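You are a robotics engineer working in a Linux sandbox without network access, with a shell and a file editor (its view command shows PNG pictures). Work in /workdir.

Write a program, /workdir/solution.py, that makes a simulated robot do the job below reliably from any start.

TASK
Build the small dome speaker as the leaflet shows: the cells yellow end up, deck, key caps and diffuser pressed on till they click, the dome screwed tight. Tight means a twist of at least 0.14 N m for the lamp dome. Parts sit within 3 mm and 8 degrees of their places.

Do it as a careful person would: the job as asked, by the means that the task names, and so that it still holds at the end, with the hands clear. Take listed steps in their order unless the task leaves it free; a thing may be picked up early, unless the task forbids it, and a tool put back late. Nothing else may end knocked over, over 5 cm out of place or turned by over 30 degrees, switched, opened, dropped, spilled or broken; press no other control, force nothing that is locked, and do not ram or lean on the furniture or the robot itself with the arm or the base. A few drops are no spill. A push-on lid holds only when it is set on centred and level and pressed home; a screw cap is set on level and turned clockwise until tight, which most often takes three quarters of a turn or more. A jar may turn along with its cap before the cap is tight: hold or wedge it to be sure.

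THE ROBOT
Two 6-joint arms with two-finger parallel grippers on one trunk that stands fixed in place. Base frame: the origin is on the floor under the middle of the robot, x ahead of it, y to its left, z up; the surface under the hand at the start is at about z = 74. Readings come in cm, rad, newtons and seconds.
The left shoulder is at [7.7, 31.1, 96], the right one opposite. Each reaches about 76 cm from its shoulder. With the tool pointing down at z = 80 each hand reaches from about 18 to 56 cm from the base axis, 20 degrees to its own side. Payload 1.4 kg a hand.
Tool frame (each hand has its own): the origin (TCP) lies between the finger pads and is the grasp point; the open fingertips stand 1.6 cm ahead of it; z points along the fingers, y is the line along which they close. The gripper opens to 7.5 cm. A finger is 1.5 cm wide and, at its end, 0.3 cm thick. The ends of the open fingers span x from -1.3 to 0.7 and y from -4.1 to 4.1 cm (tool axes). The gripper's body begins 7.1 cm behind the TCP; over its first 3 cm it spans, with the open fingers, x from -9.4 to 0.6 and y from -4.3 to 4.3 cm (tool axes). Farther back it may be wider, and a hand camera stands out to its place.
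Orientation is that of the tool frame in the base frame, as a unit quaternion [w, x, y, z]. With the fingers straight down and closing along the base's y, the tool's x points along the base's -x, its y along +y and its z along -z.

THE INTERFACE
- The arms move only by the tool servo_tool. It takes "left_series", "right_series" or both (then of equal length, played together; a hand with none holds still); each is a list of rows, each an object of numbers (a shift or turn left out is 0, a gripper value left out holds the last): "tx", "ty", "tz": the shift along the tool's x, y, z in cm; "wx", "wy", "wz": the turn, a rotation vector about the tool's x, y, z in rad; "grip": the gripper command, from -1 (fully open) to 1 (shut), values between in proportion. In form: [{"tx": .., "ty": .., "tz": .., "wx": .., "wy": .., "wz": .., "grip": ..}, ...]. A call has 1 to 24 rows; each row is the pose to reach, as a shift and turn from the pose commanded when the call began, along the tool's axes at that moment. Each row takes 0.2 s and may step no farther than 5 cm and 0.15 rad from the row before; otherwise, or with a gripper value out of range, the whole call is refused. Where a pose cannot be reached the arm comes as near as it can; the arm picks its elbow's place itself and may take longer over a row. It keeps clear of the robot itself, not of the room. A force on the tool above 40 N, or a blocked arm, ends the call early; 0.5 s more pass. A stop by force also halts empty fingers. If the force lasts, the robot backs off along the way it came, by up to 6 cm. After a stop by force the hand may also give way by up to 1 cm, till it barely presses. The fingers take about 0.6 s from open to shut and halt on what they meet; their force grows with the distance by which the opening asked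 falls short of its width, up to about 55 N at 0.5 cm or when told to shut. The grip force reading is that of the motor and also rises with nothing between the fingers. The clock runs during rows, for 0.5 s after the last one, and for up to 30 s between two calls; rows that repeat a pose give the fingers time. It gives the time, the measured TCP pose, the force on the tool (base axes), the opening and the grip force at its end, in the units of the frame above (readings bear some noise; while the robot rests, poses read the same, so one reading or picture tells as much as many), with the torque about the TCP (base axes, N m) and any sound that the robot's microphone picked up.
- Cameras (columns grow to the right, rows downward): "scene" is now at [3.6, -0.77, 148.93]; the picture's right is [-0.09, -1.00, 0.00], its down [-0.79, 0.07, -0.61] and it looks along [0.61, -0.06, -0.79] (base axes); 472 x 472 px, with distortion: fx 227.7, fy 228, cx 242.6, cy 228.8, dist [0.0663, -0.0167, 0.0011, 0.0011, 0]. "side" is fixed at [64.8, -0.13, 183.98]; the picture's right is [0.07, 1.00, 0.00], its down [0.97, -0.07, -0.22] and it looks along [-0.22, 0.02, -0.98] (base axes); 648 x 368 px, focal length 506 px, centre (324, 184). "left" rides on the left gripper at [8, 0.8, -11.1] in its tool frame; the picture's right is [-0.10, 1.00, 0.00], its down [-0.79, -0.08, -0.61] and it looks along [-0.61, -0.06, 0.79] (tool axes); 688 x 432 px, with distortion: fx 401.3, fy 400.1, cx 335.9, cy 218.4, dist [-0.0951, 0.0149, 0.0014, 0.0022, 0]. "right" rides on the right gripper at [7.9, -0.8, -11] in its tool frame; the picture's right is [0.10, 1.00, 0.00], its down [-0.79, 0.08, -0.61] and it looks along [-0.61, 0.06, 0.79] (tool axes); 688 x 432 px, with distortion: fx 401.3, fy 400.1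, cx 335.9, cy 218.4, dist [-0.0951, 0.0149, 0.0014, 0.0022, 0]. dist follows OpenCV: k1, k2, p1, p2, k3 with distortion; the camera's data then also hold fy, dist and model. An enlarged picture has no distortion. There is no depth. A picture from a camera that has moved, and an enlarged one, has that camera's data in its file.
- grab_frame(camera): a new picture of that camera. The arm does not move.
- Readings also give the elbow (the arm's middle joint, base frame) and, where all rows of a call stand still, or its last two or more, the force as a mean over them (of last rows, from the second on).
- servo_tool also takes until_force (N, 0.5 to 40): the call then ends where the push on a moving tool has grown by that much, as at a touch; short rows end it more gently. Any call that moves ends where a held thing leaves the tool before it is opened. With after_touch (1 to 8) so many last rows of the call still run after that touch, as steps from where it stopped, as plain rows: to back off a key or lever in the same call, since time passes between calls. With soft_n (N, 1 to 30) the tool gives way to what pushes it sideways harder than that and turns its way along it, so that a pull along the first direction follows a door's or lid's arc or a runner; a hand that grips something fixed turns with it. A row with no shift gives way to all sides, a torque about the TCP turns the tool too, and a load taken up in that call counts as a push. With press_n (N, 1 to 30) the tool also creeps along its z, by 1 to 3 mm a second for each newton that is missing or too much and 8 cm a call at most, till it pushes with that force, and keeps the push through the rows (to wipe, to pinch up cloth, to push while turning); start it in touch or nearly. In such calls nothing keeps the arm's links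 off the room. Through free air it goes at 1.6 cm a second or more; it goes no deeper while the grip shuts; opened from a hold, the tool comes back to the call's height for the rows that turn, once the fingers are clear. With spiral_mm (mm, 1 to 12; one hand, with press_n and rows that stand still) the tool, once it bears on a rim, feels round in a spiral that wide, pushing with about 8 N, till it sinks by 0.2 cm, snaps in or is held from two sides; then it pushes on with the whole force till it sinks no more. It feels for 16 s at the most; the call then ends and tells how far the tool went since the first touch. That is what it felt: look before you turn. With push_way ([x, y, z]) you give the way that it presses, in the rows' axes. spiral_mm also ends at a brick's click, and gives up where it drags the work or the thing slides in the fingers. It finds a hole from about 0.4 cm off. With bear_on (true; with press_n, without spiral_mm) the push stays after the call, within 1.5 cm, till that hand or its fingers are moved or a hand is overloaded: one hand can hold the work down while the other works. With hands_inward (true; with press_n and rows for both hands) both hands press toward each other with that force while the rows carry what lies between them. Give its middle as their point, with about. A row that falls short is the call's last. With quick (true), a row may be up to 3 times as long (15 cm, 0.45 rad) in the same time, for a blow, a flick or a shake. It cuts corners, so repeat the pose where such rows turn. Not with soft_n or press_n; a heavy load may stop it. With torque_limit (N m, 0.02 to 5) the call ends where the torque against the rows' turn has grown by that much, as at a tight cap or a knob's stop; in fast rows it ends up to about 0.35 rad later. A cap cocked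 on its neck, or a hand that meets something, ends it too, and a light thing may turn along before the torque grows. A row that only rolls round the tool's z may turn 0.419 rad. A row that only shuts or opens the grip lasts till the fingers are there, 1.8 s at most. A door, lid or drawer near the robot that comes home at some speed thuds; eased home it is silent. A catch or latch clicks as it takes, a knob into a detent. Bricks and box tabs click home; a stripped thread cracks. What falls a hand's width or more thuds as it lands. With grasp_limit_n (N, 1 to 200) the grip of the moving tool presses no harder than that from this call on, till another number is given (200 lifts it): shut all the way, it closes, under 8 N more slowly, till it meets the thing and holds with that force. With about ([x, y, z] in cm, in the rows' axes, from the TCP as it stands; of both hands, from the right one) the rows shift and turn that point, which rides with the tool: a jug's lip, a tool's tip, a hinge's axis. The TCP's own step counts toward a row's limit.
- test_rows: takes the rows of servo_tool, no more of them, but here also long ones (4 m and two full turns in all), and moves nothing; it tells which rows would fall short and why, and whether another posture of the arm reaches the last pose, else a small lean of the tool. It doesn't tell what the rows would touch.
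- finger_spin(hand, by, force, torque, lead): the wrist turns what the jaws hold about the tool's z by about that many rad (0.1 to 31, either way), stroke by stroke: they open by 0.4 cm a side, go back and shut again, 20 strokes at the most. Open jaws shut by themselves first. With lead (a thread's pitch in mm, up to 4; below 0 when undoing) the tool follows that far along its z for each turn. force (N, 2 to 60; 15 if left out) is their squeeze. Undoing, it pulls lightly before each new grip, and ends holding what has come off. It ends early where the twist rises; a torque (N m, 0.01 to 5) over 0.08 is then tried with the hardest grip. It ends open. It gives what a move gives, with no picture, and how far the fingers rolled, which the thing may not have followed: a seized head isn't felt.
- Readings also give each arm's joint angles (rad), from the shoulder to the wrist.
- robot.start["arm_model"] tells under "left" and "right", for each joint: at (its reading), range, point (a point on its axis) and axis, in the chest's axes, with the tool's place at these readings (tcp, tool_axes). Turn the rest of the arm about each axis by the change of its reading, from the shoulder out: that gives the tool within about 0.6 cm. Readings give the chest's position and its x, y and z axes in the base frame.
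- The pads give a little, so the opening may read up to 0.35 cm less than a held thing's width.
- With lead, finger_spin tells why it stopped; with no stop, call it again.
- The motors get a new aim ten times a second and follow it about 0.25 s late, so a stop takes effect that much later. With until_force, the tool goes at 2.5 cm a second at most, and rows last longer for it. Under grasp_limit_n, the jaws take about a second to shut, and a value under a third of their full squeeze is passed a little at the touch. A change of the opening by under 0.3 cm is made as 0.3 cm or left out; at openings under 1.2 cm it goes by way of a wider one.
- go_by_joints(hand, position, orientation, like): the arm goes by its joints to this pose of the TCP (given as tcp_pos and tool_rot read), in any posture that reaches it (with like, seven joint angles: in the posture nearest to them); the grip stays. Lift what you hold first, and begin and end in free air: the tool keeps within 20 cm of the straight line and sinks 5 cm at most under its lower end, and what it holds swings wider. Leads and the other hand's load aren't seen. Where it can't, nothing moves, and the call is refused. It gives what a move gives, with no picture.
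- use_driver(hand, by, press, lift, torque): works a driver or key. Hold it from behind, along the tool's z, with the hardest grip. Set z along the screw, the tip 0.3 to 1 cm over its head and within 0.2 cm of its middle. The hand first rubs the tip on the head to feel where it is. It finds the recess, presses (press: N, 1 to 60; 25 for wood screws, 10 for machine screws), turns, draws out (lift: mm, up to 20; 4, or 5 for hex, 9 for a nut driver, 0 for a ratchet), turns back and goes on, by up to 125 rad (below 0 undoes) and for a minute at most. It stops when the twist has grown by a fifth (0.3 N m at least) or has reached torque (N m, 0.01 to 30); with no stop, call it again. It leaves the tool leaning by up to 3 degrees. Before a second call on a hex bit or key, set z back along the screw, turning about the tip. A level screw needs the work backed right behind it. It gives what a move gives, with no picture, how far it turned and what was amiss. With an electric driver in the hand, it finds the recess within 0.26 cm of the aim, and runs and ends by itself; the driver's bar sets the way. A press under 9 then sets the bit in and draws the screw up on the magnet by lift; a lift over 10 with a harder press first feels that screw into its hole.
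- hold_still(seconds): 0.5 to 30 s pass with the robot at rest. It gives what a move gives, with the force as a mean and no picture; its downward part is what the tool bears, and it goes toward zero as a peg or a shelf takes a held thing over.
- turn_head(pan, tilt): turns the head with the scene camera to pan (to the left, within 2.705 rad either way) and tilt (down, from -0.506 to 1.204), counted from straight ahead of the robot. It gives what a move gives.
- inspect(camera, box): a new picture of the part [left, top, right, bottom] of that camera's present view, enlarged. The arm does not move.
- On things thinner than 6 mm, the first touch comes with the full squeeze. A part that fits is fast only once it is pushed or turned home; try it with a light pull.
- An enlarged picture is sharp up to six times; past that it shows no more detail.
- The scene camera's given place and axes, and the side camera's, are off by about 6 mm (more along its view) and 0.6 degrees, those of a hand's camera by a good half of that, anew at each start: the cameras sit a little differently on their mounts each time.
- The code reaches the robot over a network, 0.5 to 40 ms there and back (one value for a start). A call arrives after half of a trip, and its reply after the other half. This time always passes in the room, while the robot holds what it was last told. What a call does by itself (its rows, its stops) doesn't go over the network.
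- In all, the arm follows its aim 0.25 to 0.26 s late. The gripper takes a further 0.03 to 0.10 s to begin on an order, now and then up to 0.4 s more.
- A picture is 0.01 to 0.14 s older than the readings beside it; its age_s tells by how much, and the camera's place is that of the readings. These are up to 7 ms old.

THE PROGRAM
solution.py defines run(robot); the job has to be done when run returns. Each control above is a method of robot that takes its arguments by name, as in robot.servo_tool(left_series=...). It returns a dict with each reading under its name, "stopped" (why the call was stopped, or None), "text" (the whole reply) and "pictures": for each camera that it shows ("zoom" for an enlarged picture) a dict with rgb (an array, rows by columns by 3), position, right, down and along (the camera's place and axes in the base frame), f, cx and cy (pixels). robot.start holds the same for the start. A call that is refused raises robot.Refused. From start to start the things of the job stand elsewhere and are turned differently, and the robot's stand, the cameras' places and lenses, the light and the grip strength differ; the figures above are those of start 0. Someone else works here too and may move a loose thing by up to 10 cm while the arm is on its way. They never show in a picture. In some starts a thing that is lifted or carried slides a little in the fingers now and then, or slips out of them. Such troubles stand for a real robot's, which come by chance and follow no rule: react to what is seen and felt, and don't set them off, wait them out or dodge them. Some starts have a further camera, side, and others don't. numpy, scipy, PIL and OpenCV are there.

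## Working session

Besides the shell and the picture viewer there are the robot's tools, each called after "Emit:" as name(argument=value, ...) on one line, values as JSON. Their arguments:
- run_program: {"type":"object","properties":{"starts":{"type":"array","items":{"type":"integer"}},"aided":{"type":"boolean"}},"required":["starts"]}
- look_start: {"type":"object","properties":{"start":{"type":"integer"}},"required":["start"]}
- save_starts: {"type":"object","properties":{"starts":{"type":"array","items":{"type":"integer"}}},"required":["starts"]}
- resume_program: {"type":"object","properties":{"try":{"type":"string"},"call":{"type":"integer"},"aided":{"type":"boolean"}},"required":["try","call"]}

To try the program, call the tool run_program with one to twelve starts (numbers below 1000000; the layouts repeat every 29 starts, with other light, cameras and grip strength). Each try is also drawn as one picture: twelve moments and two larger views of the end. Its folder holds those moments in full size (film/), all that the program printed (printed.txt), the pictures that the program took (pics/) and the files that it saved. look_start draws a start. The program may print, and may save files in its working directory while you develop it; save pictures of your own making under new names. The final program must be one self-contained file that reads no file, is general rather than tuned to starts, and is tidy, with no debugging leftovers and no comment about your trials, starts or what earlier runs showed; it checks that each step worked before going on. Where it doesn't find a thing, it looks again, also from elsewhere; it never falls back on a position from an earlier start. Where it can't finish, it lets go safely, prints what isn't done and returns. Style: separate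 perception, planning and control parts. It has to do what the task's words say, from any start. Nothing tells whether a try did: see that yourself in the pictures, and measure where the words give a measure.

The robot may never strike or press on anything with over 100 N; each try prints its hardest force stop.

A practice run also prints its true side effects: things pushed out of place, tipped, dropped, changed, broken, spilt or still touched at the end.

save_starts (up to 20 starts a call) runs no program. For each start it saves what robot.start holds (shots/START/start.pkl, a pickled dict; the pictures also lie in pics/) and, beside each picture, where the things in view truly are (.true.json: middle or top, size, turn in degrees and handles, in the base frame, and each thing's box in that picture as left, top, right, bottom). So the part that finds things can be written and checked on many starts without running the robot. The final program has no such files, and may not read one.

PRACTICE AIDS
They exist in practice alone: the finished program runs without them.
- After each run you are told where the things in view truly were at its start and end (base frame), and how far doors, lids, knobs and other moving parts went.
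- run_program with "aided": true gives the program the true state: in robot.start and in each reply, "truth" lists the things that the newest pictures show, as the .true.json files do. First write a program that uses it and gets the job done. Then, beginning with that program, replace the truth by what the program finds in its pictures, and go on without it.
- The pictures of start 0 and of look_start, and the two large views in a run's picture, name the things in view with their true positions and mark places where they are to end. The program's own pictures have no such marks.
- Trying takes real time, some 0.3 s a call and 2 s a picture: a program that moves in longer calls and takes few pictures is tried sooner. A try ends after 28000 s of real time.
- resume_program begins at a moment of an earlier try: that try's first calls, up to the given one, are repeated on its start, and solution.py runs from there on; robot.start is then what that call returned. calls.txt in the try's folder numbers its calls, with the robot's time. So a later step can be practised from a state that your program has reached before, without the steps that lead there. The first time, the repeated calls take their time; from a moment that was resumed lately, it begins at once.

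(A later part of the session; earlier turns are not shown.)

Emit:
run_program(starts=[0,2,6,13,5,9,14,15,16,17,18,19], aided=true)

```text
start 0: the program ran to its end; ended at 1148 s after 885 calls; force stops 0; side effects: none; picture: runs/023_start0/film.png
truly, at the start (base frame, cm): speaker foot middle [49.0, -6.7, 79.2], turned 94.0 degrees; battery cell middle [44.7, 22.7, 76.1], turned -90.0 degrees; battery cell middle [44.7, 17.2, 76.1], turned -90.0 degrees; circuit board middle [54.0, 23.2, 75.1], turned -65.0 degrees; spacer sleeve middle [44.7, 33.7, 75.2], turned -90.0 degrees; spacer sleeve middle [44.7, 28.2, 75.2], turned -90.0 degrees; speaker driver middle [54.0, 35.2, 75.4], turned -120.0 degrees; grille sleeve middle [50.4, -40.2, 78.9], turned -102.0 degrees; lamp deck middle [53.7, -26.1, 75.4], turned -67.0 degrees; power key cap middle [45.4, -19.7, 74.9], turned -102.0 degrees; light key cap middle [44.4, -24.1, 74.9], turned -102.0 degrees; light diffuser middle [40.7, -41.2, 76.3], turned -102.0 degrees; lamp dome middle [43.8, -31.8, 77.6], turned -102.0 degrees; right speaker tray middle [48.9, -31.7, 74.7], turned -102.0 degrees; left speaker tray middle [50.5, 27.7, 74.7], turned -90.0 degrees
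truly, at the end (base frame, cm): speaker foot middle [32.6, 0.5, 79.2], turned -89.0 degrees; battery cell middle [30.6, 1.8, 77.5], turned 136.0 degrees; battery cell middle [30.7, -0.9, 77.5], turned -118.0 degrees; circuit board middle [32.6, 0.5, 80.3], turned -89.0 degrees; spacer sleeve middle [32.5, 3.7, 80.6], turned -138.0 degrees; spacer sleeve middle [32.7, -2.7, 80.6], turned -131.0 degrees; speaker driver middle [26.7, 0.7, 77.9], turned -89.0 degrees; grille sleeve middle [50.4, -40.2, 78.9], turned -102.0 degrees; lamp deck middle [53.7, -26.1, 75.4], turned -67.0 degrees; power key cap middle [45.4, -19.7, 74.9], turned -102.0 degrees; light key cap middle [44.4, -24.1, 74.9], turned -102.0 degrees; light diffuser middle [40.7, -41.2, 76.3], turned -102.0 degrees; lamp dome middle [43.8, -31.8, 77.6], turned -102.0 degrees; right speaker tray middle [48.9, -31.7, 74.7], turned -102.0 degrees; left speaker tray middle [50.5, 27.7, 74.7], turned -90.0 degrees
105 FAULT ('over', 'cell', 0.01, 0, 4.5)
123 the cell slipped out of the fingers
225 FAULT ('over', 'board', 0.01, 0)
232 the board slipped out of the fingers
367 FAULT ('over', 'driver', 0.2, 0.1)
374 the driver slipped out of the fingers
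382 the driver is not where it was
435 the driver is nowhere to be seen
484 the driver is nowhere to be seen
534 the driver is nowhere to be seen
583 the driver is nowhere to be seen
633 the driver is nowhere to be seen
682 the driver is nowhere to be seen
730 the driver is nowhere to be seen
779 the driver is nowhere to be seen
828 the driver is nowhere to be seen
877 the driver is nowhere to be seen
Stopped because the driver is nowhere to be seen. Not done: fit the driver, fit the grille, fit the deck, fit the red key cap, fit the yellow key cap, fit the diffuser, fit the dome, screw the dome tight.

start 2: the program ran to its end; ended at 563 s after 405 calls; force stops 0; side effects: none; picture: runs/023_start2/film.png
truly, at the start (base frame, cm): speaker foot middle [48.2, -15.2, 79.2], turned -96.0 degrees; battery cell middle [44.7, 7.7, 76.1], turned -90.0 degrees; battery cell middle [44.7, 2.2, 76.1], turned -90.0 degrees; circuit board middle [54.0, 8.2, 75.1], turned -65.0 degrees; spacer sleeve middle [44.7, 18.7, 75.2], turned -90.0 degrees; spacer sleeve middle [44.7, 13.2, 75.2], turned -90.0 degrees; speaker driver middle [54.0, 20.2, 75.4], turned -120.0 degrees; grille sleeve middle [53.0, -52.8, 78.9], turned -99.0 degrees; lamp deck middle [55.5, -38.5, 75.4], turned -64.0 degrees; power key cap middle [46.8, -32.6, 74.9], turned -99.0 degrees; light key cap middle [46.1, -37.0, 74.9], turned -99.0 degrees; light diffuser middle [43.4, -54.3, 76.3], turned -99.0 degrees; lamp dome middle [45.9, -44.8, 77.6], turned -99.0 degrees; right speaker tray middle [51.1, -44.4, 74.7], turned -99.0 degrees; left speaker tray middle [50.5, 12.7, 74.7], turned -90.0 degrees
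truly, at the end (base frame, cm): speaker foot middle [32.4, -0.4, 79.2], turned -80.0 degrees; battery cell middle [44.7, 7.7, 76.1], turned -90.0 degrees; battery cell middle [22.2, -0.8, 74.9], turned 103.0 degrees; circuit board middle [54.0, 8.2, 75.1], turned -65.0 degrees; spacer sleeve middle [44.7, 18.7, 75.2], turned -90.0 degrees; spacer sleeve middle [44.7, 13.2, 75.2], turned -90.0 degrees; speaker driver middle [54.0, 20.2, 75.4], turned -120.0 degrees; grille sleeve middle [53.0, -52.8, 78.9], turned -99.0 degrees; lamp deck middle [55.5, -38.5, 75.4], turned -64.0 degrees; power key cap middle [46.8, -32.6, 74.9], turned -99.0 degrees; light key cap middle [46.1, -37.0, 74.9], turned -99.0 degrees; light diffuser middle [43.4, -54.3, 76.3], turned -99.0 degrees; lamp dome middle [45.9, -44.8, 77.6], turned -99.0 degrees; right speaker tray middle [51.1, -44.4, 74.7], turned -99.0 degrees
99 FAULT ('over', 'cell', 0.4, 0.2, 3)
118 the cell slipped out of the fingers
127 the cell is not where it was
155 the cell is out of reach
182 the cell is out of reach
208 the cell is out of reach
235 the cell is out of reach
262 the cell is out of reach
289 the cell is out of reach
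315 the cell is out of reach
341 the cell is out of reach
367 the cell is out of reach
395 the cell is out of reach
Stopped because the cell is out of reach. Not done: fit the cell, fit the cell, fit the board, fit the spacer, fit the spacer, fit the driver, fit the grille, fit the deck, fit the red key cap, fit the yellow key cap, fit the diffuser, fit the dome, screw the dome tight.

start 6: the program ran to its end; ended at 1069 s after 1080 calls; force stops 0; side effects: none; picture: runs/023_start6/film.png
truly, at the start (base frame, cm): speaker foot middle [54.3, -13.7, 79.2], turned -90.0 degrees; battery cell middle [49.7, 7.7, 76.1], turned -90.0 degrees; battery cell middle [49.7, 2.2, 76.1], turned -90.0 degrees; circuit board middle [59.0, 8.2, 75.1], turned -65.0 degrees; spacer sleeve middle [49.7, 18.7, 75.2], turned -90.0 degrees; spacer sleeve middle [49.7, 13.2, 75.2], turned -90.0 degrees; speaker driver middle [59.0, 20.2, 75.4], turned -120.0 degrees; grille sleeve middle [59.7, -55.2, 78.9], turned -94.0 degrees; lamp deck middle [60.9, -40.7, 75.4], turned -59.0 degrees; power key cap middle [51.8, -35.6, 74.9], turned -94.0 degrees; light key cap middle [51.5, -40.1, 74.9], turned -94.0 degrees; light diffuser middle [50.3, -57.5, 76.3], turned -94.0 degrees; lamp dome middle [51.9, -47.8, 77.6], turned -94.0 degrees; right speaker tray middle [57.0, -47.0, 74.7], turned -94.0 degrees; left speaker tray middle [55.5, 12.7, 74.7], turned -90.0 degrees
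truly, at the end (base frame, cm): speaker foot middle [36.1, -6.6, 79.2], turned -90.0 degrees; battery cell middle [34.1, -5.3, 77.5], turned 140.0 degrees; battery cell middle [34.1, -8.0, 77.5], turned -111.0 degrees; circuit board middle [36.1, -6.6, 80.2], turned -90.0 degrees; spacer sleeve middle [36.1, -9.8, 80.5], turned -141.0 degrees; spacer sleeve middle [36.1, -3.4, 80.5], turned -119.0 degrees; speaker driver middle [36.1, -6.6, 82.3], turned -90.0 degrees; grille sleeve middle [36.1, -6.6, 79.5], turned -111.0 degrees; lamp deck middle [36.1, -6.6, 84.6], turned -90.0 degrees; power key cap middle [32.8, -4.7, 85.1], turned -114.0 degrees; light key cap middle [32.8, -8.5, 85.1], turned -54.0 degrees; light diffuser middle [36.1, -6.6, 86.4], turned -10.0 degrees; lamp dome middle [36.1, -6.6, 87.7], turned -47.0 degrees; right speaker tray middle [57.0, -47.0, 74.7], turned -94.0 degrees
98 FAULT ('over', 'cell', 0.01, 0, 2)
105 the speaker is not where it was
519 FAULT ('over', 'grille', 0.01, 0)
526 the grille slipped out of the fingers
730 FAULT ('over', 'diffuser', 0.01, 0)
737 the diffuser slipped out of the fingers
The speaker is built.

start 13: the program ran to its end; ended at 1039 s after 1010 calls; force stops 0; side effects: none; picture: runs/023_start13/film.png
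truly, at the start (base frame, cm): speaker foot middle [56.0, -5.7, 79.2], turned 103.0 degrees; battery cell middle [44.7, 12.7, 76.1], turned -90.0 degrees; battery cell middle [44.7, 7.2, 76.1], turned -90.0 degrees; circuit board middle [54.0, 13.2, 75.1], turned -65.0 degrees; spacer sleeve middle [44.7, 18.2, 75.2], turned -90.0 degrees; speaker driver middle [54.0, 25.2, 75.4], turned -120.0 degrees; grille sleeve middle [55.3, -49.1, 78.9], turned -86.0 degrees; lamp deck middle [54.5, -34.6, 75.4], turned -51.0 degrees; light key cap middle [45.0, -35.4, 74.9], turned -86.0 degrees; light diffuser middle [46.3, -52.8, 76.3], turned -86.0 degrees; lamp dome middle [46.6, -43.0, 77.6], turned -86.0 degrees; left speaker tray middle [50.5, 17.7, 74.7], turned -90.0 degrees; right speaker tray middle [51.5, -41.4, 74.7], turned -86.0 degrees
truly, at the end (base frame, cm): speaker foot middle [33.5, -0.1, 79.2], turned -110.0 degrees; battery cell middle [31.2, -0.6, 77.5], turned -139.0 degrees; battery cell middle [32.2, 1.9, 77.5], turned -39.0 degrees; circuit board middle [33.5, -0.1, 80.2], turned -110.0 degrees; spacer sleeve middle [32.5, -3.1, 80.5], turned -131.0 degrees; speaker driver middle [33.6, 0.0, 82.3], turned -109.0 degrees; grille sleeve middle [33.5, -0.1, 79.5], turned -26.0 degrees; lamp deck middle [33.5, -0.1, 84.6], turned -110.0 degrees; power key cap middle [31.1, 2.8, 85.1], turned 43.0 degrees; light key cap middle [29.8, -0.7, 85.1], turned -65.0 degrees; light diffuser middle [33.5, -0.1, 86.4], turned -15.0 degrees; lamp dome middle [33.5, -0.1, 87.7], turned -24.0 degrees; right speaker tray middle [51.5, -41.4, 74.7], turned -86.0 degrees; left speaker tray middle [50.5, 17.7, 74.7], turned -90.0 degrees
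238 FAULT ('over', 'board', 0.3, 0.2)
244 the board slipped out of the fingers
567 FAULT ('over', 'red key cap', 0.01, 0)
574 the red key cap slipped out of the fingers
777 FAULT ('over', 'dome', 0.3, 0.3)
783 the dome slipped out of the fingers
The speaker is built.

start 5: the program ran to its end; ended at 1311 s after 1182 calls; force stops 0; side effects: none; picture: runs/023_start5/film.png
truly, at the start (base frame, cm): speaker foot middle [58.7, 3.0, 79.2], turned 27.0 degrees; battery cell middle [44.7, 22.7, 76.1], turned -90.0 degrees; battery cell middle [44.7, 17.2, 76.1], turned -90.0 degrees; circuit board middle [54.0, 23.2, 75.1], turned -65.0 degrees; spacer sleeve middle [44.7, 33.7, 75.2], turned -90.0 degrees; spacer sleeve middle [44.7, 28.2, 75.2], turned -90.0 degrees; speaker driver middle [54.0, 35.2, 75.4], turned -120.0 degrees; grille sleeve middle [54.0, -41.3, 78.9], turned -93.0 degrees; lamp deck middle [55.1, -26.9, 75.4], turned -58.0 degrees; light key cap middle [45.7, -26.3, 74.9], turned -93.0 degrees; light diffuser middle [44.7, -43.8, 76.3], turned -93.0 degrees; lamp dome middle [46.2, -34.1, 77.6], turned -93.0 degrees; right speaker tray middle [51.3, -33.1, 74.7], turned -93.0 degrees; left speaker tray middle [50.5, 27.7, 74.7], turned -90.0 degrees
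truly, at the end (base frame, cm): speaker foot middle [29.7, 1.1, 79.2], turned -75.0 degrees; battery cell middle [27.4, 1.8, 77.5], turned 155.0 degrees; battery cell middle [28.1, -0.7, 77.5], turned -106.0 degrees; circuit board middle [29.6, 1.1, 80.2], turned -75.0 degrees; spacer sleeve middle [28.8, 4.1, 80.5], turned -169.0 degrees; spacer sleeve middle [30.5, -2.0, 80.5], turned -136.0 degrees; speaker driver middle [29.6, 1.1, 82.3], turned -75.0 degrees; grille sleeve middle [29.6, 1.1, 79.5], turned -27.0 degrees; lamp deck middle [29.7, 1.1, 84.6], turned -75.0 degrees; power key cap middle [26.0, 2.0, 85.1], turned -111.0 degrees; light key cap middle [27.0, -1.6, 85.1], turned 99.0 degrees; light diffuser middle [29.7, 1.1, 86.4], turned -32.0 degrees; lamp dome middle [29.7, 1.1, 87.7], turned -40.0 degrees; right speaker tray middle [51.3, -33.1, 74.7], turned -93.0 degrees; left speaker tray middle [50.5, 27.7, 74.7], turned -90.0 degrees
289 FAULT ('over', 'spacer', 0.01, 0, 5.5)
302 the spacer slipped out of the fingers
390 FAULT ('over', 'driver', 0.01, 0)
398 the driver slipped out of the fingers
631 FAULT ('over', 'yellow key cap', 0.3, 0)
637 the yellow key cap slipped out of the fingers
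648 the yellow key cap is out of reach
661 the yellow key cap is out of reach
679 the yellow key cap is not under the hand
688 the yellow key cap is out of reach
700 the yellow key cap is out of reach
718 the yellow key cap is not under the hand
The speaker is built.

start 9: the program ran to its end; ended at 770 s after 626 calls; force stops 0; side effects: none; picture: runs/023_start9/film.png
truly, at the start (base frame, cm): speaker foot middle [57.6, -6.1, 79.2], turned -161.0 degrees; battery cell middle [44.7, 22.7, 76.1], turned -90.0 degrees; battery cell middle [44.7, 17.2, 76.1], turned -90.0 degrees; circuit board middle [54.0, 23.2, 75.1], turned -65.0 degrees; spacer sleeve middle [44.7, 33.7, 75.2], turned -90.0 degrees; spacer sleeve middle [44.7, 28.2, 75.2], turned -90.0 degrees; speaker driver middle [54.0, 35.2, 75.4], turned -120.0 degrees; grille sleeve middle [52.0, -41.0, 78.9], turned -95.0 degrees; lamp deck middle [53.7, -26.6, 75.4], turned -60.0 degrees; power key cap middle [44.7, -21.2, 74.9], turned -95.0 degrees; light key cap middle [44.2, -25.7, 74.9], turned -95.0 degrees; light diffuser middle [42.6, -43.1, 76.3], turned -95.0 degrees; lamp dome middle [44.5, -33.5, 77.6], turned -95.0 degrees; left speaker tray middle [50.5, 27.7, 74.7], turned -90.0 degrees; right speaker tray middle [49.6, -32.8, 74.7], turned -95.0 degrees
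truly, at the end (base frame, cm): speaker foot middle [31.0, -0.7, 79.2], turned -89.0 degrees; battery cell middle [17.5, 9.0, 74.9], turned 64.0 degrees; battery cell middle [44.7, 17.2, 76.1], turned -90.0 degrees; circuit board middle [54.0, 23.2, 75.1], turned -65.0 degrees; spacer sleeve middle [44.7, 33.7, 75.2], turned -90.0 degrees; spacer sleeve middle [44.7, 28.2, 75.2], turned -90.0 degrees; speaker driver middle [54.0, 35.2, 75.4], turned -120.0 degrees; grille sleeve middle [52.0, -41.0, 78.9], turned -95.0 degrees; lamp deck middle [53.7, -26.6, 75.4], turned -60.0 degrees; power key cap middle [44.7, -21.2, 74.9], turned -95.0 degrees; light key cap middle [44.2, -25.7, 74.9], turned -95.0 degrees; light diffuser middle [42.6, -43.1, 76.3], turned -95.0 degrees; lamp dome middle [44.5, -33.5, 77.6], turned -95.0 degrees; left speaker tray middle [50.5, 27.7, 74.7], turned -90.0 degrees; right speaker tray middle [49.6, -32.8, 74.7], turned -95.0 degrees
104 FAULT ('over', 'cell', 0.01, 0)
111 the cell slipped out of the fingers
119 the cell is not where it was
171 the cell is nowhere to be seen
220 the cell is nowhere to be seen
271 the cell is nowhere to be seen
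322 the cell is nowhere to be seen
372 the cell is nowhere to be seen
422 the cell is nowhere to be seen
472 the cell is nowhere to be seen
520 the cell is nowhere to be seen
569 the cell is nowhere to be seen
618 the cell is nowhere to be seen
Stopped because the cell is nowhere to be seen. Not done: fit the cell, fit the cell, fit the board, fit the spacer, fit the spacer, fit the driver, fit the grille, fit the deck, fit the red key cap, fit the yellow key cap, fit the diffuser, fit the dome, screw the dome tight.

start 14: the program ran to its end; ended at 1342 s after 1090 calls; force stops 0; side effects: none; picture: runs/023_start14/film.png
truly, at the start (base frame, cm): speaker foot middle [51.3, -7.7, 79.2], turned -89.0 degrees; battery cell middle [44.7, 12.7, 76.1], turned -90.0 degrees; battery cell middle [44.7, 7.2, 76.1], turned -90.0 degrees; circuit board middle [54.0, 13.2, 75.1], turned -65.0 degrees; spacer sleeve middle [44.7, 23.7, 75.2], turned -90.0 degrees; spacer sleeve middle [44.7, 18.2, 75.2], turned -90.0 degrees; speaker driver middle [54.0, 25.2, 75.4], turned -120.0 degrees; grille sleeve middle [55.3, -50.1, 78.9], turned -85.0 degrees; lamp deck middle [54.4, -35.6, 75.4], turned -50.0 degrees; power key cap middle [44.5, -31.9, 74.9], turned -85.0 degrees; light key cap middle [44.9, -36.4, 74.9], turned -85.0 degrees; light diffuser middle [46.4, -53.9, 76.3], turned -85.0 degrees; lamp dome middle [46.6, -44.0, 77.6], turned -85.0 degrees; left speaker tray middle [50.5, 17.7, 74.7], turned -90.0 degrees; right speaker tray middle [51.5, -42.4, 74.7], turned -85.0 degrees
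truly, at the end (base frame, cm): speaker foot middle [30.5, -0.5, 79.2], turned -80.0 degrees; battery cell middle [28.3, 0.4, 77.5], turned 162.0 degrees; battery cell middle [28.8, -2.2, 77.5], turned -98.0 degrees; circuit board middle [30.5, -0.5, 80.2], turned -80.0 degrees; spacer sleeve middle [29.9, 2.6, 80.5], turned -122.0 degrees; spacer sleeve middle [31.0, -3.7, 80.5], turned -118.0 degrees; speaker driver middle [30.6, -0.5, 82.3], turned -80.0 degrees; grille sleeve middle [30.6, -0.5, 79.5], turned 20.0 degrees; lamp deck middle [30.7, -0.4, 85.0], turned -80.0 degrees; power key cap middle [44.5, -31.9, 74.9], turned -85.0 degrees; light key cap middle [44.9, -36.4, 74.9], turned -85.0 degrees; light diffuser middle [46.4, -53.9, 76.3], turned -85.0 degrees; lamp dome middle [46.6, -44.0, 77.6], turned -85.0 degrees; right speaker tray middle [51.5, -42.4, 74.7], turned -85.0 degrees; left speaker tray middle [50.5, 17.7, 74.7], turned -90.0 degrees
229 FAULT ('over', 'board', 0.01, 0, 5.6)
241 the board slipped out of the fingers
276 FAULT ('over', 'spacer', 1.0, 1.0)
282 the spacer slipped out of the fingers
290 the spacer is not where it was
470 the grille is not under the hand
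574 FAULT ('over', 'deck', 0.3, 0.2)
580 the deck slipped out of the fingers
592 the deck is not where it was
635 the deck is not where it was
688 the deck is nowhere to be seen
739 the deck is nowhere to be seen
787 the deck is nowhere to be seen
837 the deck is nowhere to be seen
886 the deck is nowhere to be seen
934 the deck is nowhere to be seen
982 the deck is nowhere to be seen
1033 the deck is nowhere to be seen
1082 the deck is nowhere to be seen
Stopped because the deck is nowhere to be seen. Not done: fit the deck, fit the red key cap, fit the yellow key cap, fit the diffuser, fit the dome, screw the dome tight.

start 15: the program ran to its end; ended at 1559 s after 1443 calls; force stops 0; side effects: none; picture: runs/023_start15/film.png
truly, at the start (base frame, cm): speaker foot middle [53.5, -6.0, 79.2], turned -78.0 degrees; battery cell middle [49.7, 17.7, 76.1], turned -90.0 degrees; battery cell middle [49.7, 12.2, 76.1], turned -90.0 degrees; circuit board middle [59.0, 18.2, 75.1], turned -65.0 degrees; spacer sleeve middle [49.7, 23.2, 75.2], turned -90.0 degrees; speaker driver middle [59.0, 30.2, 75.4], turned -120.0 degrees; grille sleeve middle [59.0, -43.3, 78.9], turned -90.0 degrees; lamp deck middle [59.3, -28.8, 75.4], turned -55.0 degrees; light diffuser middle [49.8, -46.2, 76.3], turned -90.0 degrees; lamp dome middle [50.8, -36.4, 77.6], turned -90.0 degrees; right speaker tray middle [55.8, -35.3, 74.7], turned -90.0 degrees; left speaker tray middle [55.5, 22.7, 74.7], turned -90.0 degrees
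truly, at the end (base frame, cm): speaker foot middle [29.6, 1.6, 79.2], turned -51.0 degrees; battery cell middle [27.2, 1.4, 77.5], turned 177.0 degrees; battery cell middle [28.8, -0.6, 77.5], turned -84.0 degrees; circuit board middle [29.5, 1.7, 80.2], turned -51.0 degrees; spacer sleeve middle [27.6, 4.2, 80.5], turned -131.0 degrees; speaker driver middle [29.6, 1.7, 82.3], turned -51.0 degrees; grille sleeve middle [29.6, 1.6, 79.5], turned -26.0 degrees; lamp deck middle [29.6, 1.6, 84.5], turned -52.0 degrees; power key cap middle [25.8, 1.1, 85.1], turned -83.0 degrees; light key cap middle [28.2, -1.9, 85.1], turned -25.0 degrees; light diffuser middle [29.6, 1.6, 86.4], turned -103.0 degrees; lamp dome middle [29.6, 1.6, 87.7], turned -40.0 degrees; right speaker tray middle [55.8, -34.9, 74.7], turned -90.0 degrees
225 the speaker is not where it was
451 FAULT ('over', 'driver', 0.01, 0, 3.8)
466 the driver slipped out of the fingers
619 FAULT ('over', 'red key cap', 0.8, 0.5)
625 the red key cap slipped out of the fingers
632 the red key cap is not where it was
761 the right hand was stopped
864 the right hand was stopped
1011 FAULT ('over', 'diffuser', 1.0, 0.5)
1019 the diffuser slipped out of the fingers
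The speaker is built.

start 16: the program ran to its end; ended at 774 s after 616 calls; force stops 0; side effects: none; picture: runs/023_start16/film.png
truly, at the start (base frame, cm): speaker foot middle [56.7, -7.6, 79.2], turned 152.0 degrees; battery cell middle [44.7, 12.7, 76.1], turned -90.0 degrees; battery cell middle [44.7, 7.2, 76.1], turned -90.0 degrees; circuit board middle [54.0, 13.2, 75.1], turned -65.0 degrees; spacer sleeve middle [44.7, 23.7, 75.2], turned -90.0 degrees; spacer sleeve middle [44.7, 18.2, 75.2], turned -90.0 degrees; speaker driver middle [54.0, 25.2, 75.4], turned -120.0 degrees; grille sleeve middle [52.2, -47.5, 78.9], turned -95.0 degrees; lamp deck middle [53.8, -33.1, 75.4], turned -60.0 degrees; power key cap middle [44.8, -27.8, 74.9], turned -95.0 degrees; light key cap middle [44.4, -32.2, 74.9], turned -95.0 degrees; light diffuser middle [42.8, -49.7, 76.3], turned -95.0 degrees; lamp dome middle [44.7, -40.0, 77.6], turned -95.0 degrees; left speaker tray middle [50.5, 17.7, 74.7], turned -90.0 degrees; right speaker tray middle [49.7, -39.3, 74.7], turned -95.0 degrees
truly, at the end (base frame, cm): speaker foot middle [33.1, -0.6, 79.2], turned -90.0 degrees; battery cell middle [36.5, -0.3, 76.7], turned -91.0 degrees; battery cell middle [44.7, 7.2, 76.1], turned -90.0 degrees; circuit board middle [54.0, 13.2, 75.1], turned -65.0 degrees; spacer sleeve middle [44.7, 23.7, 75.2], turned -90.0 degrees; spacer sleeve middle [44.7, 18.2, 75.2], turned -90.0 degrees; speaker driver middle [54.0, 25.2, 75.4], turned -120.0 degrees; grille sleeve middle [52.2, -47.5, 78.9], turned -95.0 degrees; lamp deck middle [53.8, -33.1, 75.4], turned -60.0 degrees; power key cap middle [44.8, -27.8, 74.9], turned -95.0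 degrees; light key cap middle [44.4, -32.2, 74.9], turned -95.0 degrees; light diffuser middle [42.8, -49.7, 76.3], turned -95.0 degrees; lamp dome middle [44.7, -40.0, 77.6], turned -95.0 degrees; right speaker tray middle [49.7, -39.3, 74.7], turned -95.0 degrees; left speaker tray middle [50.5, 17.7, 74.7], turned -90.0 degrees
106 FAULT ('over', 'cell', 0.01, 0, 6.5)
121 the cell slipped out of the fingers
130 the cell is not where it was
154 the cell is not where it was
208 the cell is nowhere to be seen
257 the cell is nowhere to be seen
306 the cell is nowhere to be seen
354 the cell is nowhere to be seen
405 the cell is nowhere to be seen
454 the cell is nowhere to be seen
506 the cell is nowhere to be seen
558 the cell is nowhere to be seen
608 the cell is nowhere to be seen
Stopped because the cell is nowhere to be seen. Not done: fit the cell, fit the cell, fit the board, fit the spacer, fit the spacer, fit the driver, fit the grille, fit the deck, fit the red key cap, fit the yellow key cap, fit the diffuser, fit the dome, screw the dome tight.

start 17: the program ran to its end; ended at 1069 s after 1035 calls; force stops 0; side effects: none; picture: runs/023_start17/film.png
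truly, at the start (base frame, cm): speaker foot middle [51.6, -12.0, 79.2], turned 125.0 degrees; battery cell middle [49.7, 17.7, 76.1], turned -90.0 degrees; battery cell middle [49.7, 12.2, 76.1], turned -90.0 degrees; circuit board middle [59.0, 18.2, 75.1], turned -65.0 degrees; spacer sleeve middle [49.7, 28.7, 75.2], turned -90.0 degrees; speaker driver middle [59.0, 30.2, 75.4], turned -120.0 degrees; grille sleeve middle [57.1, -43.6, 78.9], turned -95.0 degrees; lamp deck middle [58.7, -29.1, 75.4], turned -60.0 degrees; light diffuser middle [47.7, -45.8, 76.3], turned -95.0 degrees; lamp dome middle [49.5, -36.1, 77.6], turned -95.0 degrees; left speaker tray middle [55.5, 22.7, 74.7], turned -90.0 degrees; right speaker tray middle [54.6, -35.3, 74.7], turned -95.0 degrees
truly, at the end (base frame, cm): speaker foot middle [32.8, -0.2, 79.2], turned -94.0 degrees; battery cell middle [30.7, -1.4, 77.5], turned -132.0 degrees; battery cell middle [30.9, 1.3, 77.5], turned 142.0 degrees; circuit board middle [32.7, -0.2, 80.2], turned -94.0 degrees; spacer sleeve middle [33.0, 3.0, 80.5], turned -176.0 degrees; speaker driver middle [32.7, -0.2, 82.3], turned -94.0 degrees; grille sleeve middle [32.8, -0.1, 79.5], turned -38.0 degrees; lamp deck middle [32.8, -0.2, 84.6], turned -94.0 degrees; power key cap middle [29.6, 2.0, 85.1], turned 23.0 degrees; light key cap middle [29.3, -1.8, 85.1], turned -67.0 degrees; light diffuser middle [32.8, -0.2, 86.4], turned -30.0 degrees; lamp dome middle [32.8, -0.2, 87.7], turned 46.0 degrees; right speaker tray middle [54.6, -35.3, 74.7], turned -95.0 degrees; left speaker tray middle [55.5, 22.7, 74.7], turned -90.0 degrees
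284 FAULT ('over', 'spacer', 0.01, 0)
290 the spacer slipped out of the fingers
654 FAULT ('over', 'diffuser', 0.01, 0)
660 the diffuser slipped out of the fingers
752 FAULT ('over', 'dome', 1.5, 1.0)
758 the dome slipped out of the fingers
The speaker is built.

start 18: the program ran to its end; ended at 969 s after 933 calls; force stops 0; side effects: none; picture: runs/023_start18/film.png
truly, at the start (base frame, cm): speaker foot middle [49.1, -10.9, 79.2], turned -108.0 degrees; battery cell middle [44.7, 12.7, 76.1], turned -90.0 degrees; battery cell middle [44.7, 7.2, 76.1], turned -90.0 degrees; circuit board middle [54.0, 13.2, 75.1], turned -65.0 degrees; spacer sleeve middle [44.7, 23.7, 75.2], turned -90.0 degrees; spacer sleeve middle [44.7, 18.2, 75.2], turned -90.0 degrees; speaker driver middle [54.0, 25.2, 75.4], turned -120.0 degrees; grille sleeve middle [53.4, -48.0, 78.9], turned -94.0 degrees; lamp deck middle [54.6, -33.6, 75.4], turned -59.0 degrees; light diffuser middle [44.0, -50.4, 76.3], turned -94.0 degrees; lamp dome middle [45.6, -40.7, 77.6], turned -94.0 degrees; right speaker tray middle [50.7, -39.9, 74.7], turned -94.0 degrees; left speaker tray middle [50.5, 17.7, 74.7], turned -90.0 degrees
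truly, at the end (base frame, cm): speaker foot middle [32.2, -0.6, 79.2], turned -85.0 degrees; battery cell middle [30.1, 0.6, 77.5], turned 165.0 degrees; battery cell middle [30.3, -2.1, 77.5], turned -104.0 degrees; circuit board middle [32.2, -0.6, 80.2], turned -85.0 degrees; spacer sleeve middle [32.4, -3.8, 80.5], turned -134.0 degrees; spacer sleeve middle [31.9, 2.6, 80.5], turned -117.0 degrees; speaker driver middle [32.2, -0.6, 82.3], turned -85.0 degrees; grille sleeve middle [32.2, -0.6, 79.5], turned -27.0 degrees; lamp deck middle [32.2, -0.6, 84.6], turned -85.0 degrees; power key cap middle [28.7, 1.0, 85.1], turned -109.0 degrees; light key cap middle [29.0, -2.8, 85.1], turned -39.0 degrees; light diffuser middle [32.2, -0.6, 86.4], turned -39.0 degrees; lamp dome middle [32.2, -0.6, 87.7], turned -40.0 degrees; right speaker tray middle [50.7, -39.9, 74.7], turned -94.0 degrees; left speaker tray middle [50.5, 17.7, 74.7], turned -90.0 degrees
221 FAULT ('over', 'board', 0.01, 0)
227 the board slipped out of the fingers
365 FAULT ('over', 'driver', 0.01, 0)
371 the driver slipped out of the fingers
408 FAULT ('over', 'grille', 0.01, 0)
415 the grille slipped out of the fingers
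448 FAULT ('over', 'deck', 0.01, 0)
454 the deck slipped out of the fingers
708 FAULT ('over', 'dome', 0.01, 0)
714 the dome slipped out of the fingers
The speaker is built.

start 19: the program ran to its end; ended at 1246 s after 1047 calls; force stops 0; side effects: none; picture: runs/023_start19/film.png
truly, at the start (base frame, cm): speaker foot middle [56.3, -7.9, 79.2], turned 22.0 degrees; battery cell middle [44.7, 12.7, 76.1], turned -90.0 degrees; battery cell middle [44.7, 7.2, 76.1], turned -90.0 degrees; circuit board middle [54.0, 13.2, 75.1], turned -65.0 degrees; spacer sleeve middle [44.7, 23.7, 75.2], turned -90.0 degrees; spacer sleeve middle [44.7, 18.2, 75.2], turned -90.0 degrees; speaker driver middle [54.0, 25.2, 75.4], turned -120.0 degrees; grille sleeve middle [54.4, -48.9, 78.9], turned -92.0 degrees; lamp deck middle [55.1, -34.4, 75.4], turned -57.0 degrees; power key cap middle [45.7, -29.7, 74.9], turned -92.0 degrees; light key cap middle [45.6, -34.1, 74.9], turned -92.0 degrees; light diffuser middle [45.1, -51.6, 76.3], turned -92.0 degrees; lamp dome middle [46.4, -41.9, 77.6], turned -92.0 degrees; right speaker tray middle [51.4, -40.8, 74.7], turned -92.0 degrees; left speaker tray middle [50.5, 17.7, 74.7], turned -90.0 degrees
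truly, at the end (base frame, cm): speaker foot middle [30.8, -0.2, 79.2], turned -70.0 degrees; battery cell middle [28.5, 0.4, 77.5], turned 142.0 degrees; battery cell middle [29.4, -2.1, 77.5], turned -88.0 degrees; circuit board middle [31.1, -0.1, 80.4], turned -70.0 degrees; spacer sleeve middle [29.8, 2.8, 81.0], turned -111.0 degrees; spacer sleeve middle [32.0, -3.2, 81.0], turned -133.0 degrees; speaker driver middle [35.7, 1.5, 78.0], turned -73.0 degrees; grille sleeve middle [54.4, -48.9, 78.9], turned -92.0 degrees; lamp deck middle [55.1, -34.4, 75.4], turned -57.0 degrees; power key cap middle [45.7, -29.7, 74.9], turned -92.0 degrees; light key cap middle [45.6, -34.1, 74.9], turned -92.0 degrees; light diffuser middle [45.1, -51.6, 76.3], turned -92.0 degrees; lamp dome middle [46.4, -41.9, 77.6], turned -92.0 degrees; right speaker tray middle [51.4, -40.8, 74.7], turned -92.0 degrees; left speaker tray middle [50.5, 17.7, 74.7], turned -90.0 degrees
99 FAULT ('over', 'cell', 1.5, 1.5)
106 the cell slipped out of the fingers
113 the cell is not where it was
536 FAULT ('over', 'driver', 1.5, 1.0)
542 the driver slipped out of the fingers
549 the driver is not where it was
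603 the driver is nowhere to be seen
638 the driver is not where it was
688 the driver is nowhere to be seen
740 the driver is nowhere to be seen
790 the driver is nowhere to be seen
840 the driver is nowhere to be seen
890 the driver is nowhere to be seen
939 the driver is nowhere to be seen
989 the driver is nowhere to be seen
1039 the driver is nowhere to be seen
Stopped because the driver is nowhere to be seen. Not done: fit the driver, fit the grille, fit the deck, fit the red key cap, fit the yellow key cap, fit the diffuser, fit the dome, screw the dome tight.
```

```bash
cd /workdir; grep -h onspeaker runs/023_start*/log.txt | cut -c1-220; echo; awk -F'[][ ]' '$2>=580 && $2<=594' runs/023_start14/log.txt | cut -c1-220;  awk -F'[][ ]' '$2>=460 && $2<=470' runs/023_start14/log.txt | cut -c1-220; echo; grep -B4 -E "TROUBLE the (right|speaker)" runs/023_start15/log.txt | cut -c1-250
```

```text
[133 162s] onspeaker p28 cell True merit 0.39 [29.84  1.38 77.46] [ 0.01 -0.05  1.  ] local [-0.01  0.05 -0.07] [([30.6, 1.8, 77.5], 0), ([44.7, 17.2, 76.1], 0)]
[239 270s] onspeaker p48 board True merit 0.49 [31.95  0.07 80.15] [0.01 0.01 1.  ] local [ 0.05  0.13 -0.07] [([32.6, 0.5, 80.2], 0)]
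[382 404s] onspeaker p76 driver False merit 0.14 [37.77 -8.07 84.28] [-0.02 -0.09  1.  ] local [8.18 5.83 2.09] [([26.7, 0.7, 77.9], 58)]
[257 266s] onspeaker p50 board True merit 0.60 [31.74  0.15 80.28] [0.01 0.   1.  ] local [-0.3   0.2  -0.13] [([33.2, -0.1, 80.2], 0)]
[585 583s] onspeaker p110 red key cap True merit 0.49 [28.51  2.71 85.73] [-0.19  0.4   0.9 ] local [-0.06 -0.06  0.61] [([30.2, 2.5, 85.3], 25)]
[793 792s] onspeaker p147 dome True merit 0.59 [31.72  0.05 88.37] [0.02 0.   1.  ] local [-0.06  0.03  0.61] [([33.2, -0.1, 88.3], 0)]
[250 257s] onspeaker p52 board True merit 0.55 [31.22  0.59 80.3 ] [0.01 0.   1.  ] local [ 0.07  0.12 -0.06] [([30.5, -0.5, 80.2], 0)]
[290 294s] onspeaker p60 spacer False merit 0.19 [30.67 -2.85 81.07] [0.92 0.23 0.32] local [ 6.49 -2.03  1.04] [([31.1, 14.0, 74.8], 0), ([44.7, 18.2, 75.2], 0)]
[592 617s] onspeaker p124 deck False merit 0.29 [31.49  0.69 84.97] [0.03 0.   1.  ] local [0.04 0.31 0.42] [([30.7, -0.4, 85.0], 1)]
[475 489s] onspeaker p98 driver True merit 0.56 [30.62  0.36 82.02] [ 0.01 -0.    1.  ] local [ 0.13 -0.04  0.03] [([30.0, 1.2, 82.3], 0)]
[632 652s] onspeaker p128 red key cap False merit 0.08 [33.71  1.74 86.02] [0.55 0.29 0.79] local [3.01 6.06 1.41] []
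[1031 1109s] onspeaker p210 diffuser True merit 0.36 [32.02  1.86 86.34] [0.73 0.52 0.44] local [0.13 0.12 1.37] [([31.3, 2.7, 86.7], 63)]
[130 155s] onspeaker p28 cell False merit 0.25 [35.13 -0.23 77.36] [ 0.97 -0.18 -0.15] local [0.57 3.3  1.67] [([36.5, -0.3, 76.7], 91), ([44.7, 7.2, 76.1], 0)]
[298 303s] onspeaker p60 spacer True merit 0.57 [31.45  3.72 80.99] [-0.  0.  1.] local [-0.14 -0.02  0.3 ] [([32.9, 3.0, 80.5], 0)]
[672 678s] onspeaker p130 diffuser True merit 0.50 [31.71  0.45 86.78] [-0.02  0.05  1.  ] local [-0.    0.05  0.32] [([32.9, -0.2, 86.6], 0)]
[770 784s] onspeaker p147 dome True merit 0.60 [32.41  2.09 88.45] [0.09 0.26 0.96] local [-0.91  0.44  0.72] [([33.5, 1.5, 88.3], 16)]
[237 247s] onspeaker p50 board True merit 0.51 [32.29 -0.14 80.3 ] [ 0.   -0.01  1.  ] local [-0.04  0.06  0.13] [([32.3, -0.4, 80.2], 0)]
[381 388s] onspeaker p78 driver True merit 0.59 [32.33 -0.23 82.36] [0.01 0.   1.  ] local [0.01 0.02 0.21] [([32.4, -0.4, 82.3], 0)]
[422 435s] onspeaker p86 grille True merit 0.41 [32.39 -0.27 79.37] [ 0.01 -0.01  1.  ] local [ 0.08  0.1  -0.01] [([32.3, -0.4, 79.5], 0)]
[461 476s] onspeaker p94 deck True merit 0.44 [32.36 -0.22 84.62] [ 0.01 -0.    1.  ] local [-0.05  0.04  0.16] [([32.3, -0.4, 84.7], 0)]
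[723 724s] onspeaker p141 dome True merit 0.56 [32.38 -0.29 88.28] [0.02 0.   1.  ] local [-0.03  0.08  0.63] [([32.3, -0.3, 88.3], 0)]
[113 140s] onspeaker p26 cell False merit 0.07 [30.86 -2.83 77.13] [0. 0. 1.] local [ 4.08  0.33 -0.57] [([31.4, 8.9, 74.9], 90), ([44.7, 7.2, 76.1], 0)]
[549 570s] onspeaker p111 driver False merit 0.08 [29.3   1.88 83.68] [ 0.05 -0.05  1.  ] local [-2.16 -1.1   1.19] [([35.7, 1.5, 78.0], 60)]
[127 152s] onspeaker p28 cell False merit 0.06 [28.17 -0.43 77.38] [ 0.51 -0.83 -0.23] local [-1.17 -2.77  2.13] [([44.7, 7.7, 76.1], 0), ([22.2, -0.8, 74.9], 90)]
[311 315s] onspeaker p62 spacer True merit 0.52 [30.22  2.85 80.69] [-0.02  0.03  1.  ] local [-0.13  0.03  0.3 ] [([28.8, 4.1, 80.5], 0), ([44.7, 28.2, 75.2], 0)]
[411 426s] onspeaker p80 driver True merit 0.62 [31.51 -0.32 82.21] [0.01 0.01 1.  ] local [ 0.01  0.19 -0.08] [([29.9, 1.1, 82.3], 0)]
[645 648s] onspeaker p124 yellow key cap True merit 0.43 [29.54 -3.49 85.07] [ 0.93 -0.37  0.  ] local [0.35 0.4  0.59] [([28.4, -2.3, 85.1], 90)]
[658 678s] onspeaker p128 yellow key cap True merit 0.32 [29.55 -3.81 85.05] [ 0.93 -0.38 -0.03] local [0.67 0.29 0.58] [([28.4, -2.3, 85.1], 90)]
[672 710s] onspeaker p132 yellow key cap True merit 0.56 [29.18 -4.04 85.63] [0.28 0.71 0.64] local [1.41 0.03 0.82] [([28.4, -2.3, 85.1], 90)]
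[685 739s] onspeaker p137 yellow key cap True merit 0.59 [29.13 -4.11 85.66] [0.29 0.72 0.64] local [ 1.45 -0.02  0.87] [([28.4, -2.3, 85.1], 90)]
[697 770s] onspeaker p141 yellow key cap True merit 0.35 [29.55 -3.78 84.98] [ 0.92 -0.39 -0.06] local [0.58 0.34 0.58] [([28.4, -2.3, 85.1], 90)]
[711 803s] onspeaker p145 yellow key cap True merit 0.57 [29.13 -4.13 85.65] [0.29 0.71 0.64] local [ 1.46 -0.03  0.89] [([28.4, -2.3, 85.1], 90)]
[724 832s] onspeaker p150 yellow key cap True merit 0.60 [29.49 -3.61 84.91] [ 0.93 -0.38  0.  ] local [0.38 0.34 0.52] [([28.4, -2.3, 85.1], 90)]
[533 522s] onspeaker p106 grille True merit 0.48 [36.38 -6.73 79.31] [ 0.01 -0.    1.  ] local [-0.08  0.03  0.01] [([36.3, -6.2, 79.5], 0)]
[746 719s] onspeaker p144 diffuser True merit 0.60 [36.37 -6.91 86.35] [-0.03 -0.04  1.  ] local [0.05 0.1  0.28] [([36.3, -6.1, 86.6], 0)]
[119 150s] onspeaker p26 cell False merit 0.06 [28.78 -5.57 78.19] [-0.36  0.24  0.9 ] local [ 7.76 -0.24  0.5 ] [([17.5, 9.0, 74.9], 90), ([44.7, 17.2, 76.1], 0)]

[580 602s] clamp gap 0.0
[580 602s] TROUBLE the deck slipped out of the fingers
[583 605s] STEP fit deck
[588 612s] travel r [ 22.06 -18.78  98.7 ] h65 t40 miss [0.09 0.15 0.28] gap 7.49
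[591 617s] travel l [29.26  2.86 92.7 ] h-49 t20 miss [ 0.06  0.17 -0.02] gap 6.08
[592 617s] onspeaker p124 deck False merit 0.29 [31.49  0.69 84.97] [0.03 0.   1.  ] local [0.04 0.31 0.42] [([30.7, -0.4, 85.0], 1)]
[592 617s] TROUBLE the deck is not where it was
[461 478s] travel l [22.07 20.02 98.82] h-65 t40 miss [ 0.16 -0.18  0.07] gap 7.49
[464 484s] travel r [ 50.26 -45.61  92.5 ] h-19 t20 miss [-0.07  0.27  0.16] gap 1.67
[465 484s]   sight p99 r grille OK sc 0.70 n 243 col 0.72 sur 17 d [-0.13 -0.41 -0.05] [-0.9  0.2 -0.6] err [ 2.25  1.58 -0.17]  lean 0.4/0
[469 491s] travel r [ 57.93 -43.93  86.01] h-11 t20 miss [ 0.03 -0.09  0.31] gap 1.67
[470 491s]   sight p100 r grille OK2 sc 0.58 n 204 col 0.69 sur 3 d [0.44 3.17 0.1 ] [-0.6  0.1 -0.5] err [ 2.33  1.77 -0.13]  lean 0.6/0
[470 491s] TROUBLE the grille is not under the hand

[225 239s]   sight p50 l foot NO sc 0.12 n 174 col 0.09 sur -1 d [-0.    0.14  0.04] [-0.3 -0.2  0.7] err [ 2.64 -1.93 -0.33] yaw -34.1 lean 0.6/0
[225 239s]   sight p51 r foot NO sc 0.08 n 297 col 0.39 sur -1 d [-0.1   0.    0.11] [-0.1 -0.5 -0.6] err [ 2.64 -1.93 -0.33] yaw -34.1 lean 0.6/0
[225 239s]   sight p50 l foot NO sc 0.21 n 132 col 0.13 sur -1/-1 d [-1.49 -1.62 -0.14] [-0.6  0.5  7.1] err [ 2.64 -1.93 -0.33] yaw -34.1 lean 0.6/0
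[225 239s]   sight p51 r foot NO sc 0.29 n 335 col 0.49 sur -1/-1 d [-1.67 -1.74 -0.02] [-0.1 -0.3 19.5] err [ 2.64 -1.93 -0.33] yaw -34.1 lean 0.6/0
[225 239s] TROUBLE the speaker is not where it was
--
[759 818s] TEXT servo_tool the right forearm leant on something, up to 23 N
[759 818s] travel r [ 28.62 -19.14  77.71] h114 t-41 miss [1.84 1.96 1.71] gap 1.05
[760 818s]   sight p155 r red key cap OK sc 0.49 n 36 col 0.24 sur 0 d [-0.02  0.    0.05] [-0.2 -0.5  0. ] err [-0.33 -0.98 -0.42]  lean 23.6/25
[761 820s] TEXT servo_tool the right forearm leant on something, up to 61 N | hardest press of base, trunk or arm so far: 59 N | stopped in row 4 (right hand): the arm was blocked (forearm on something outside); the commanded pose is now the measured
[761 820s] TROUBLE the right hand was stopped
--
[861 934s] lower r to -1.00 left 3.35 miss [1.79 1.97 3.35] [ 4.12 -3.29  4.56] F [ 2.6 -8.7 17.7]
[862 935s] TEXT servo_tool the right forearm leant on something, up to 35 N | hardest press of base, trunk or arm so far: 59 N
[863 936s] TEXT servo_tool the right forearm leant on something, up to 16 N | hardest press of base, trunk or arm so far: 59 N
[864 937s] TEXT servo_tool the right forearm leant on something, up to 40 N | hardest press of base, trunk or arm so far: 59 N | stopped in row 1 (right hand): the arm was blocked (forearm on something outside); the commanded pose is now the measured
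[864 937s] TROUBLE the right hand was stopped
```

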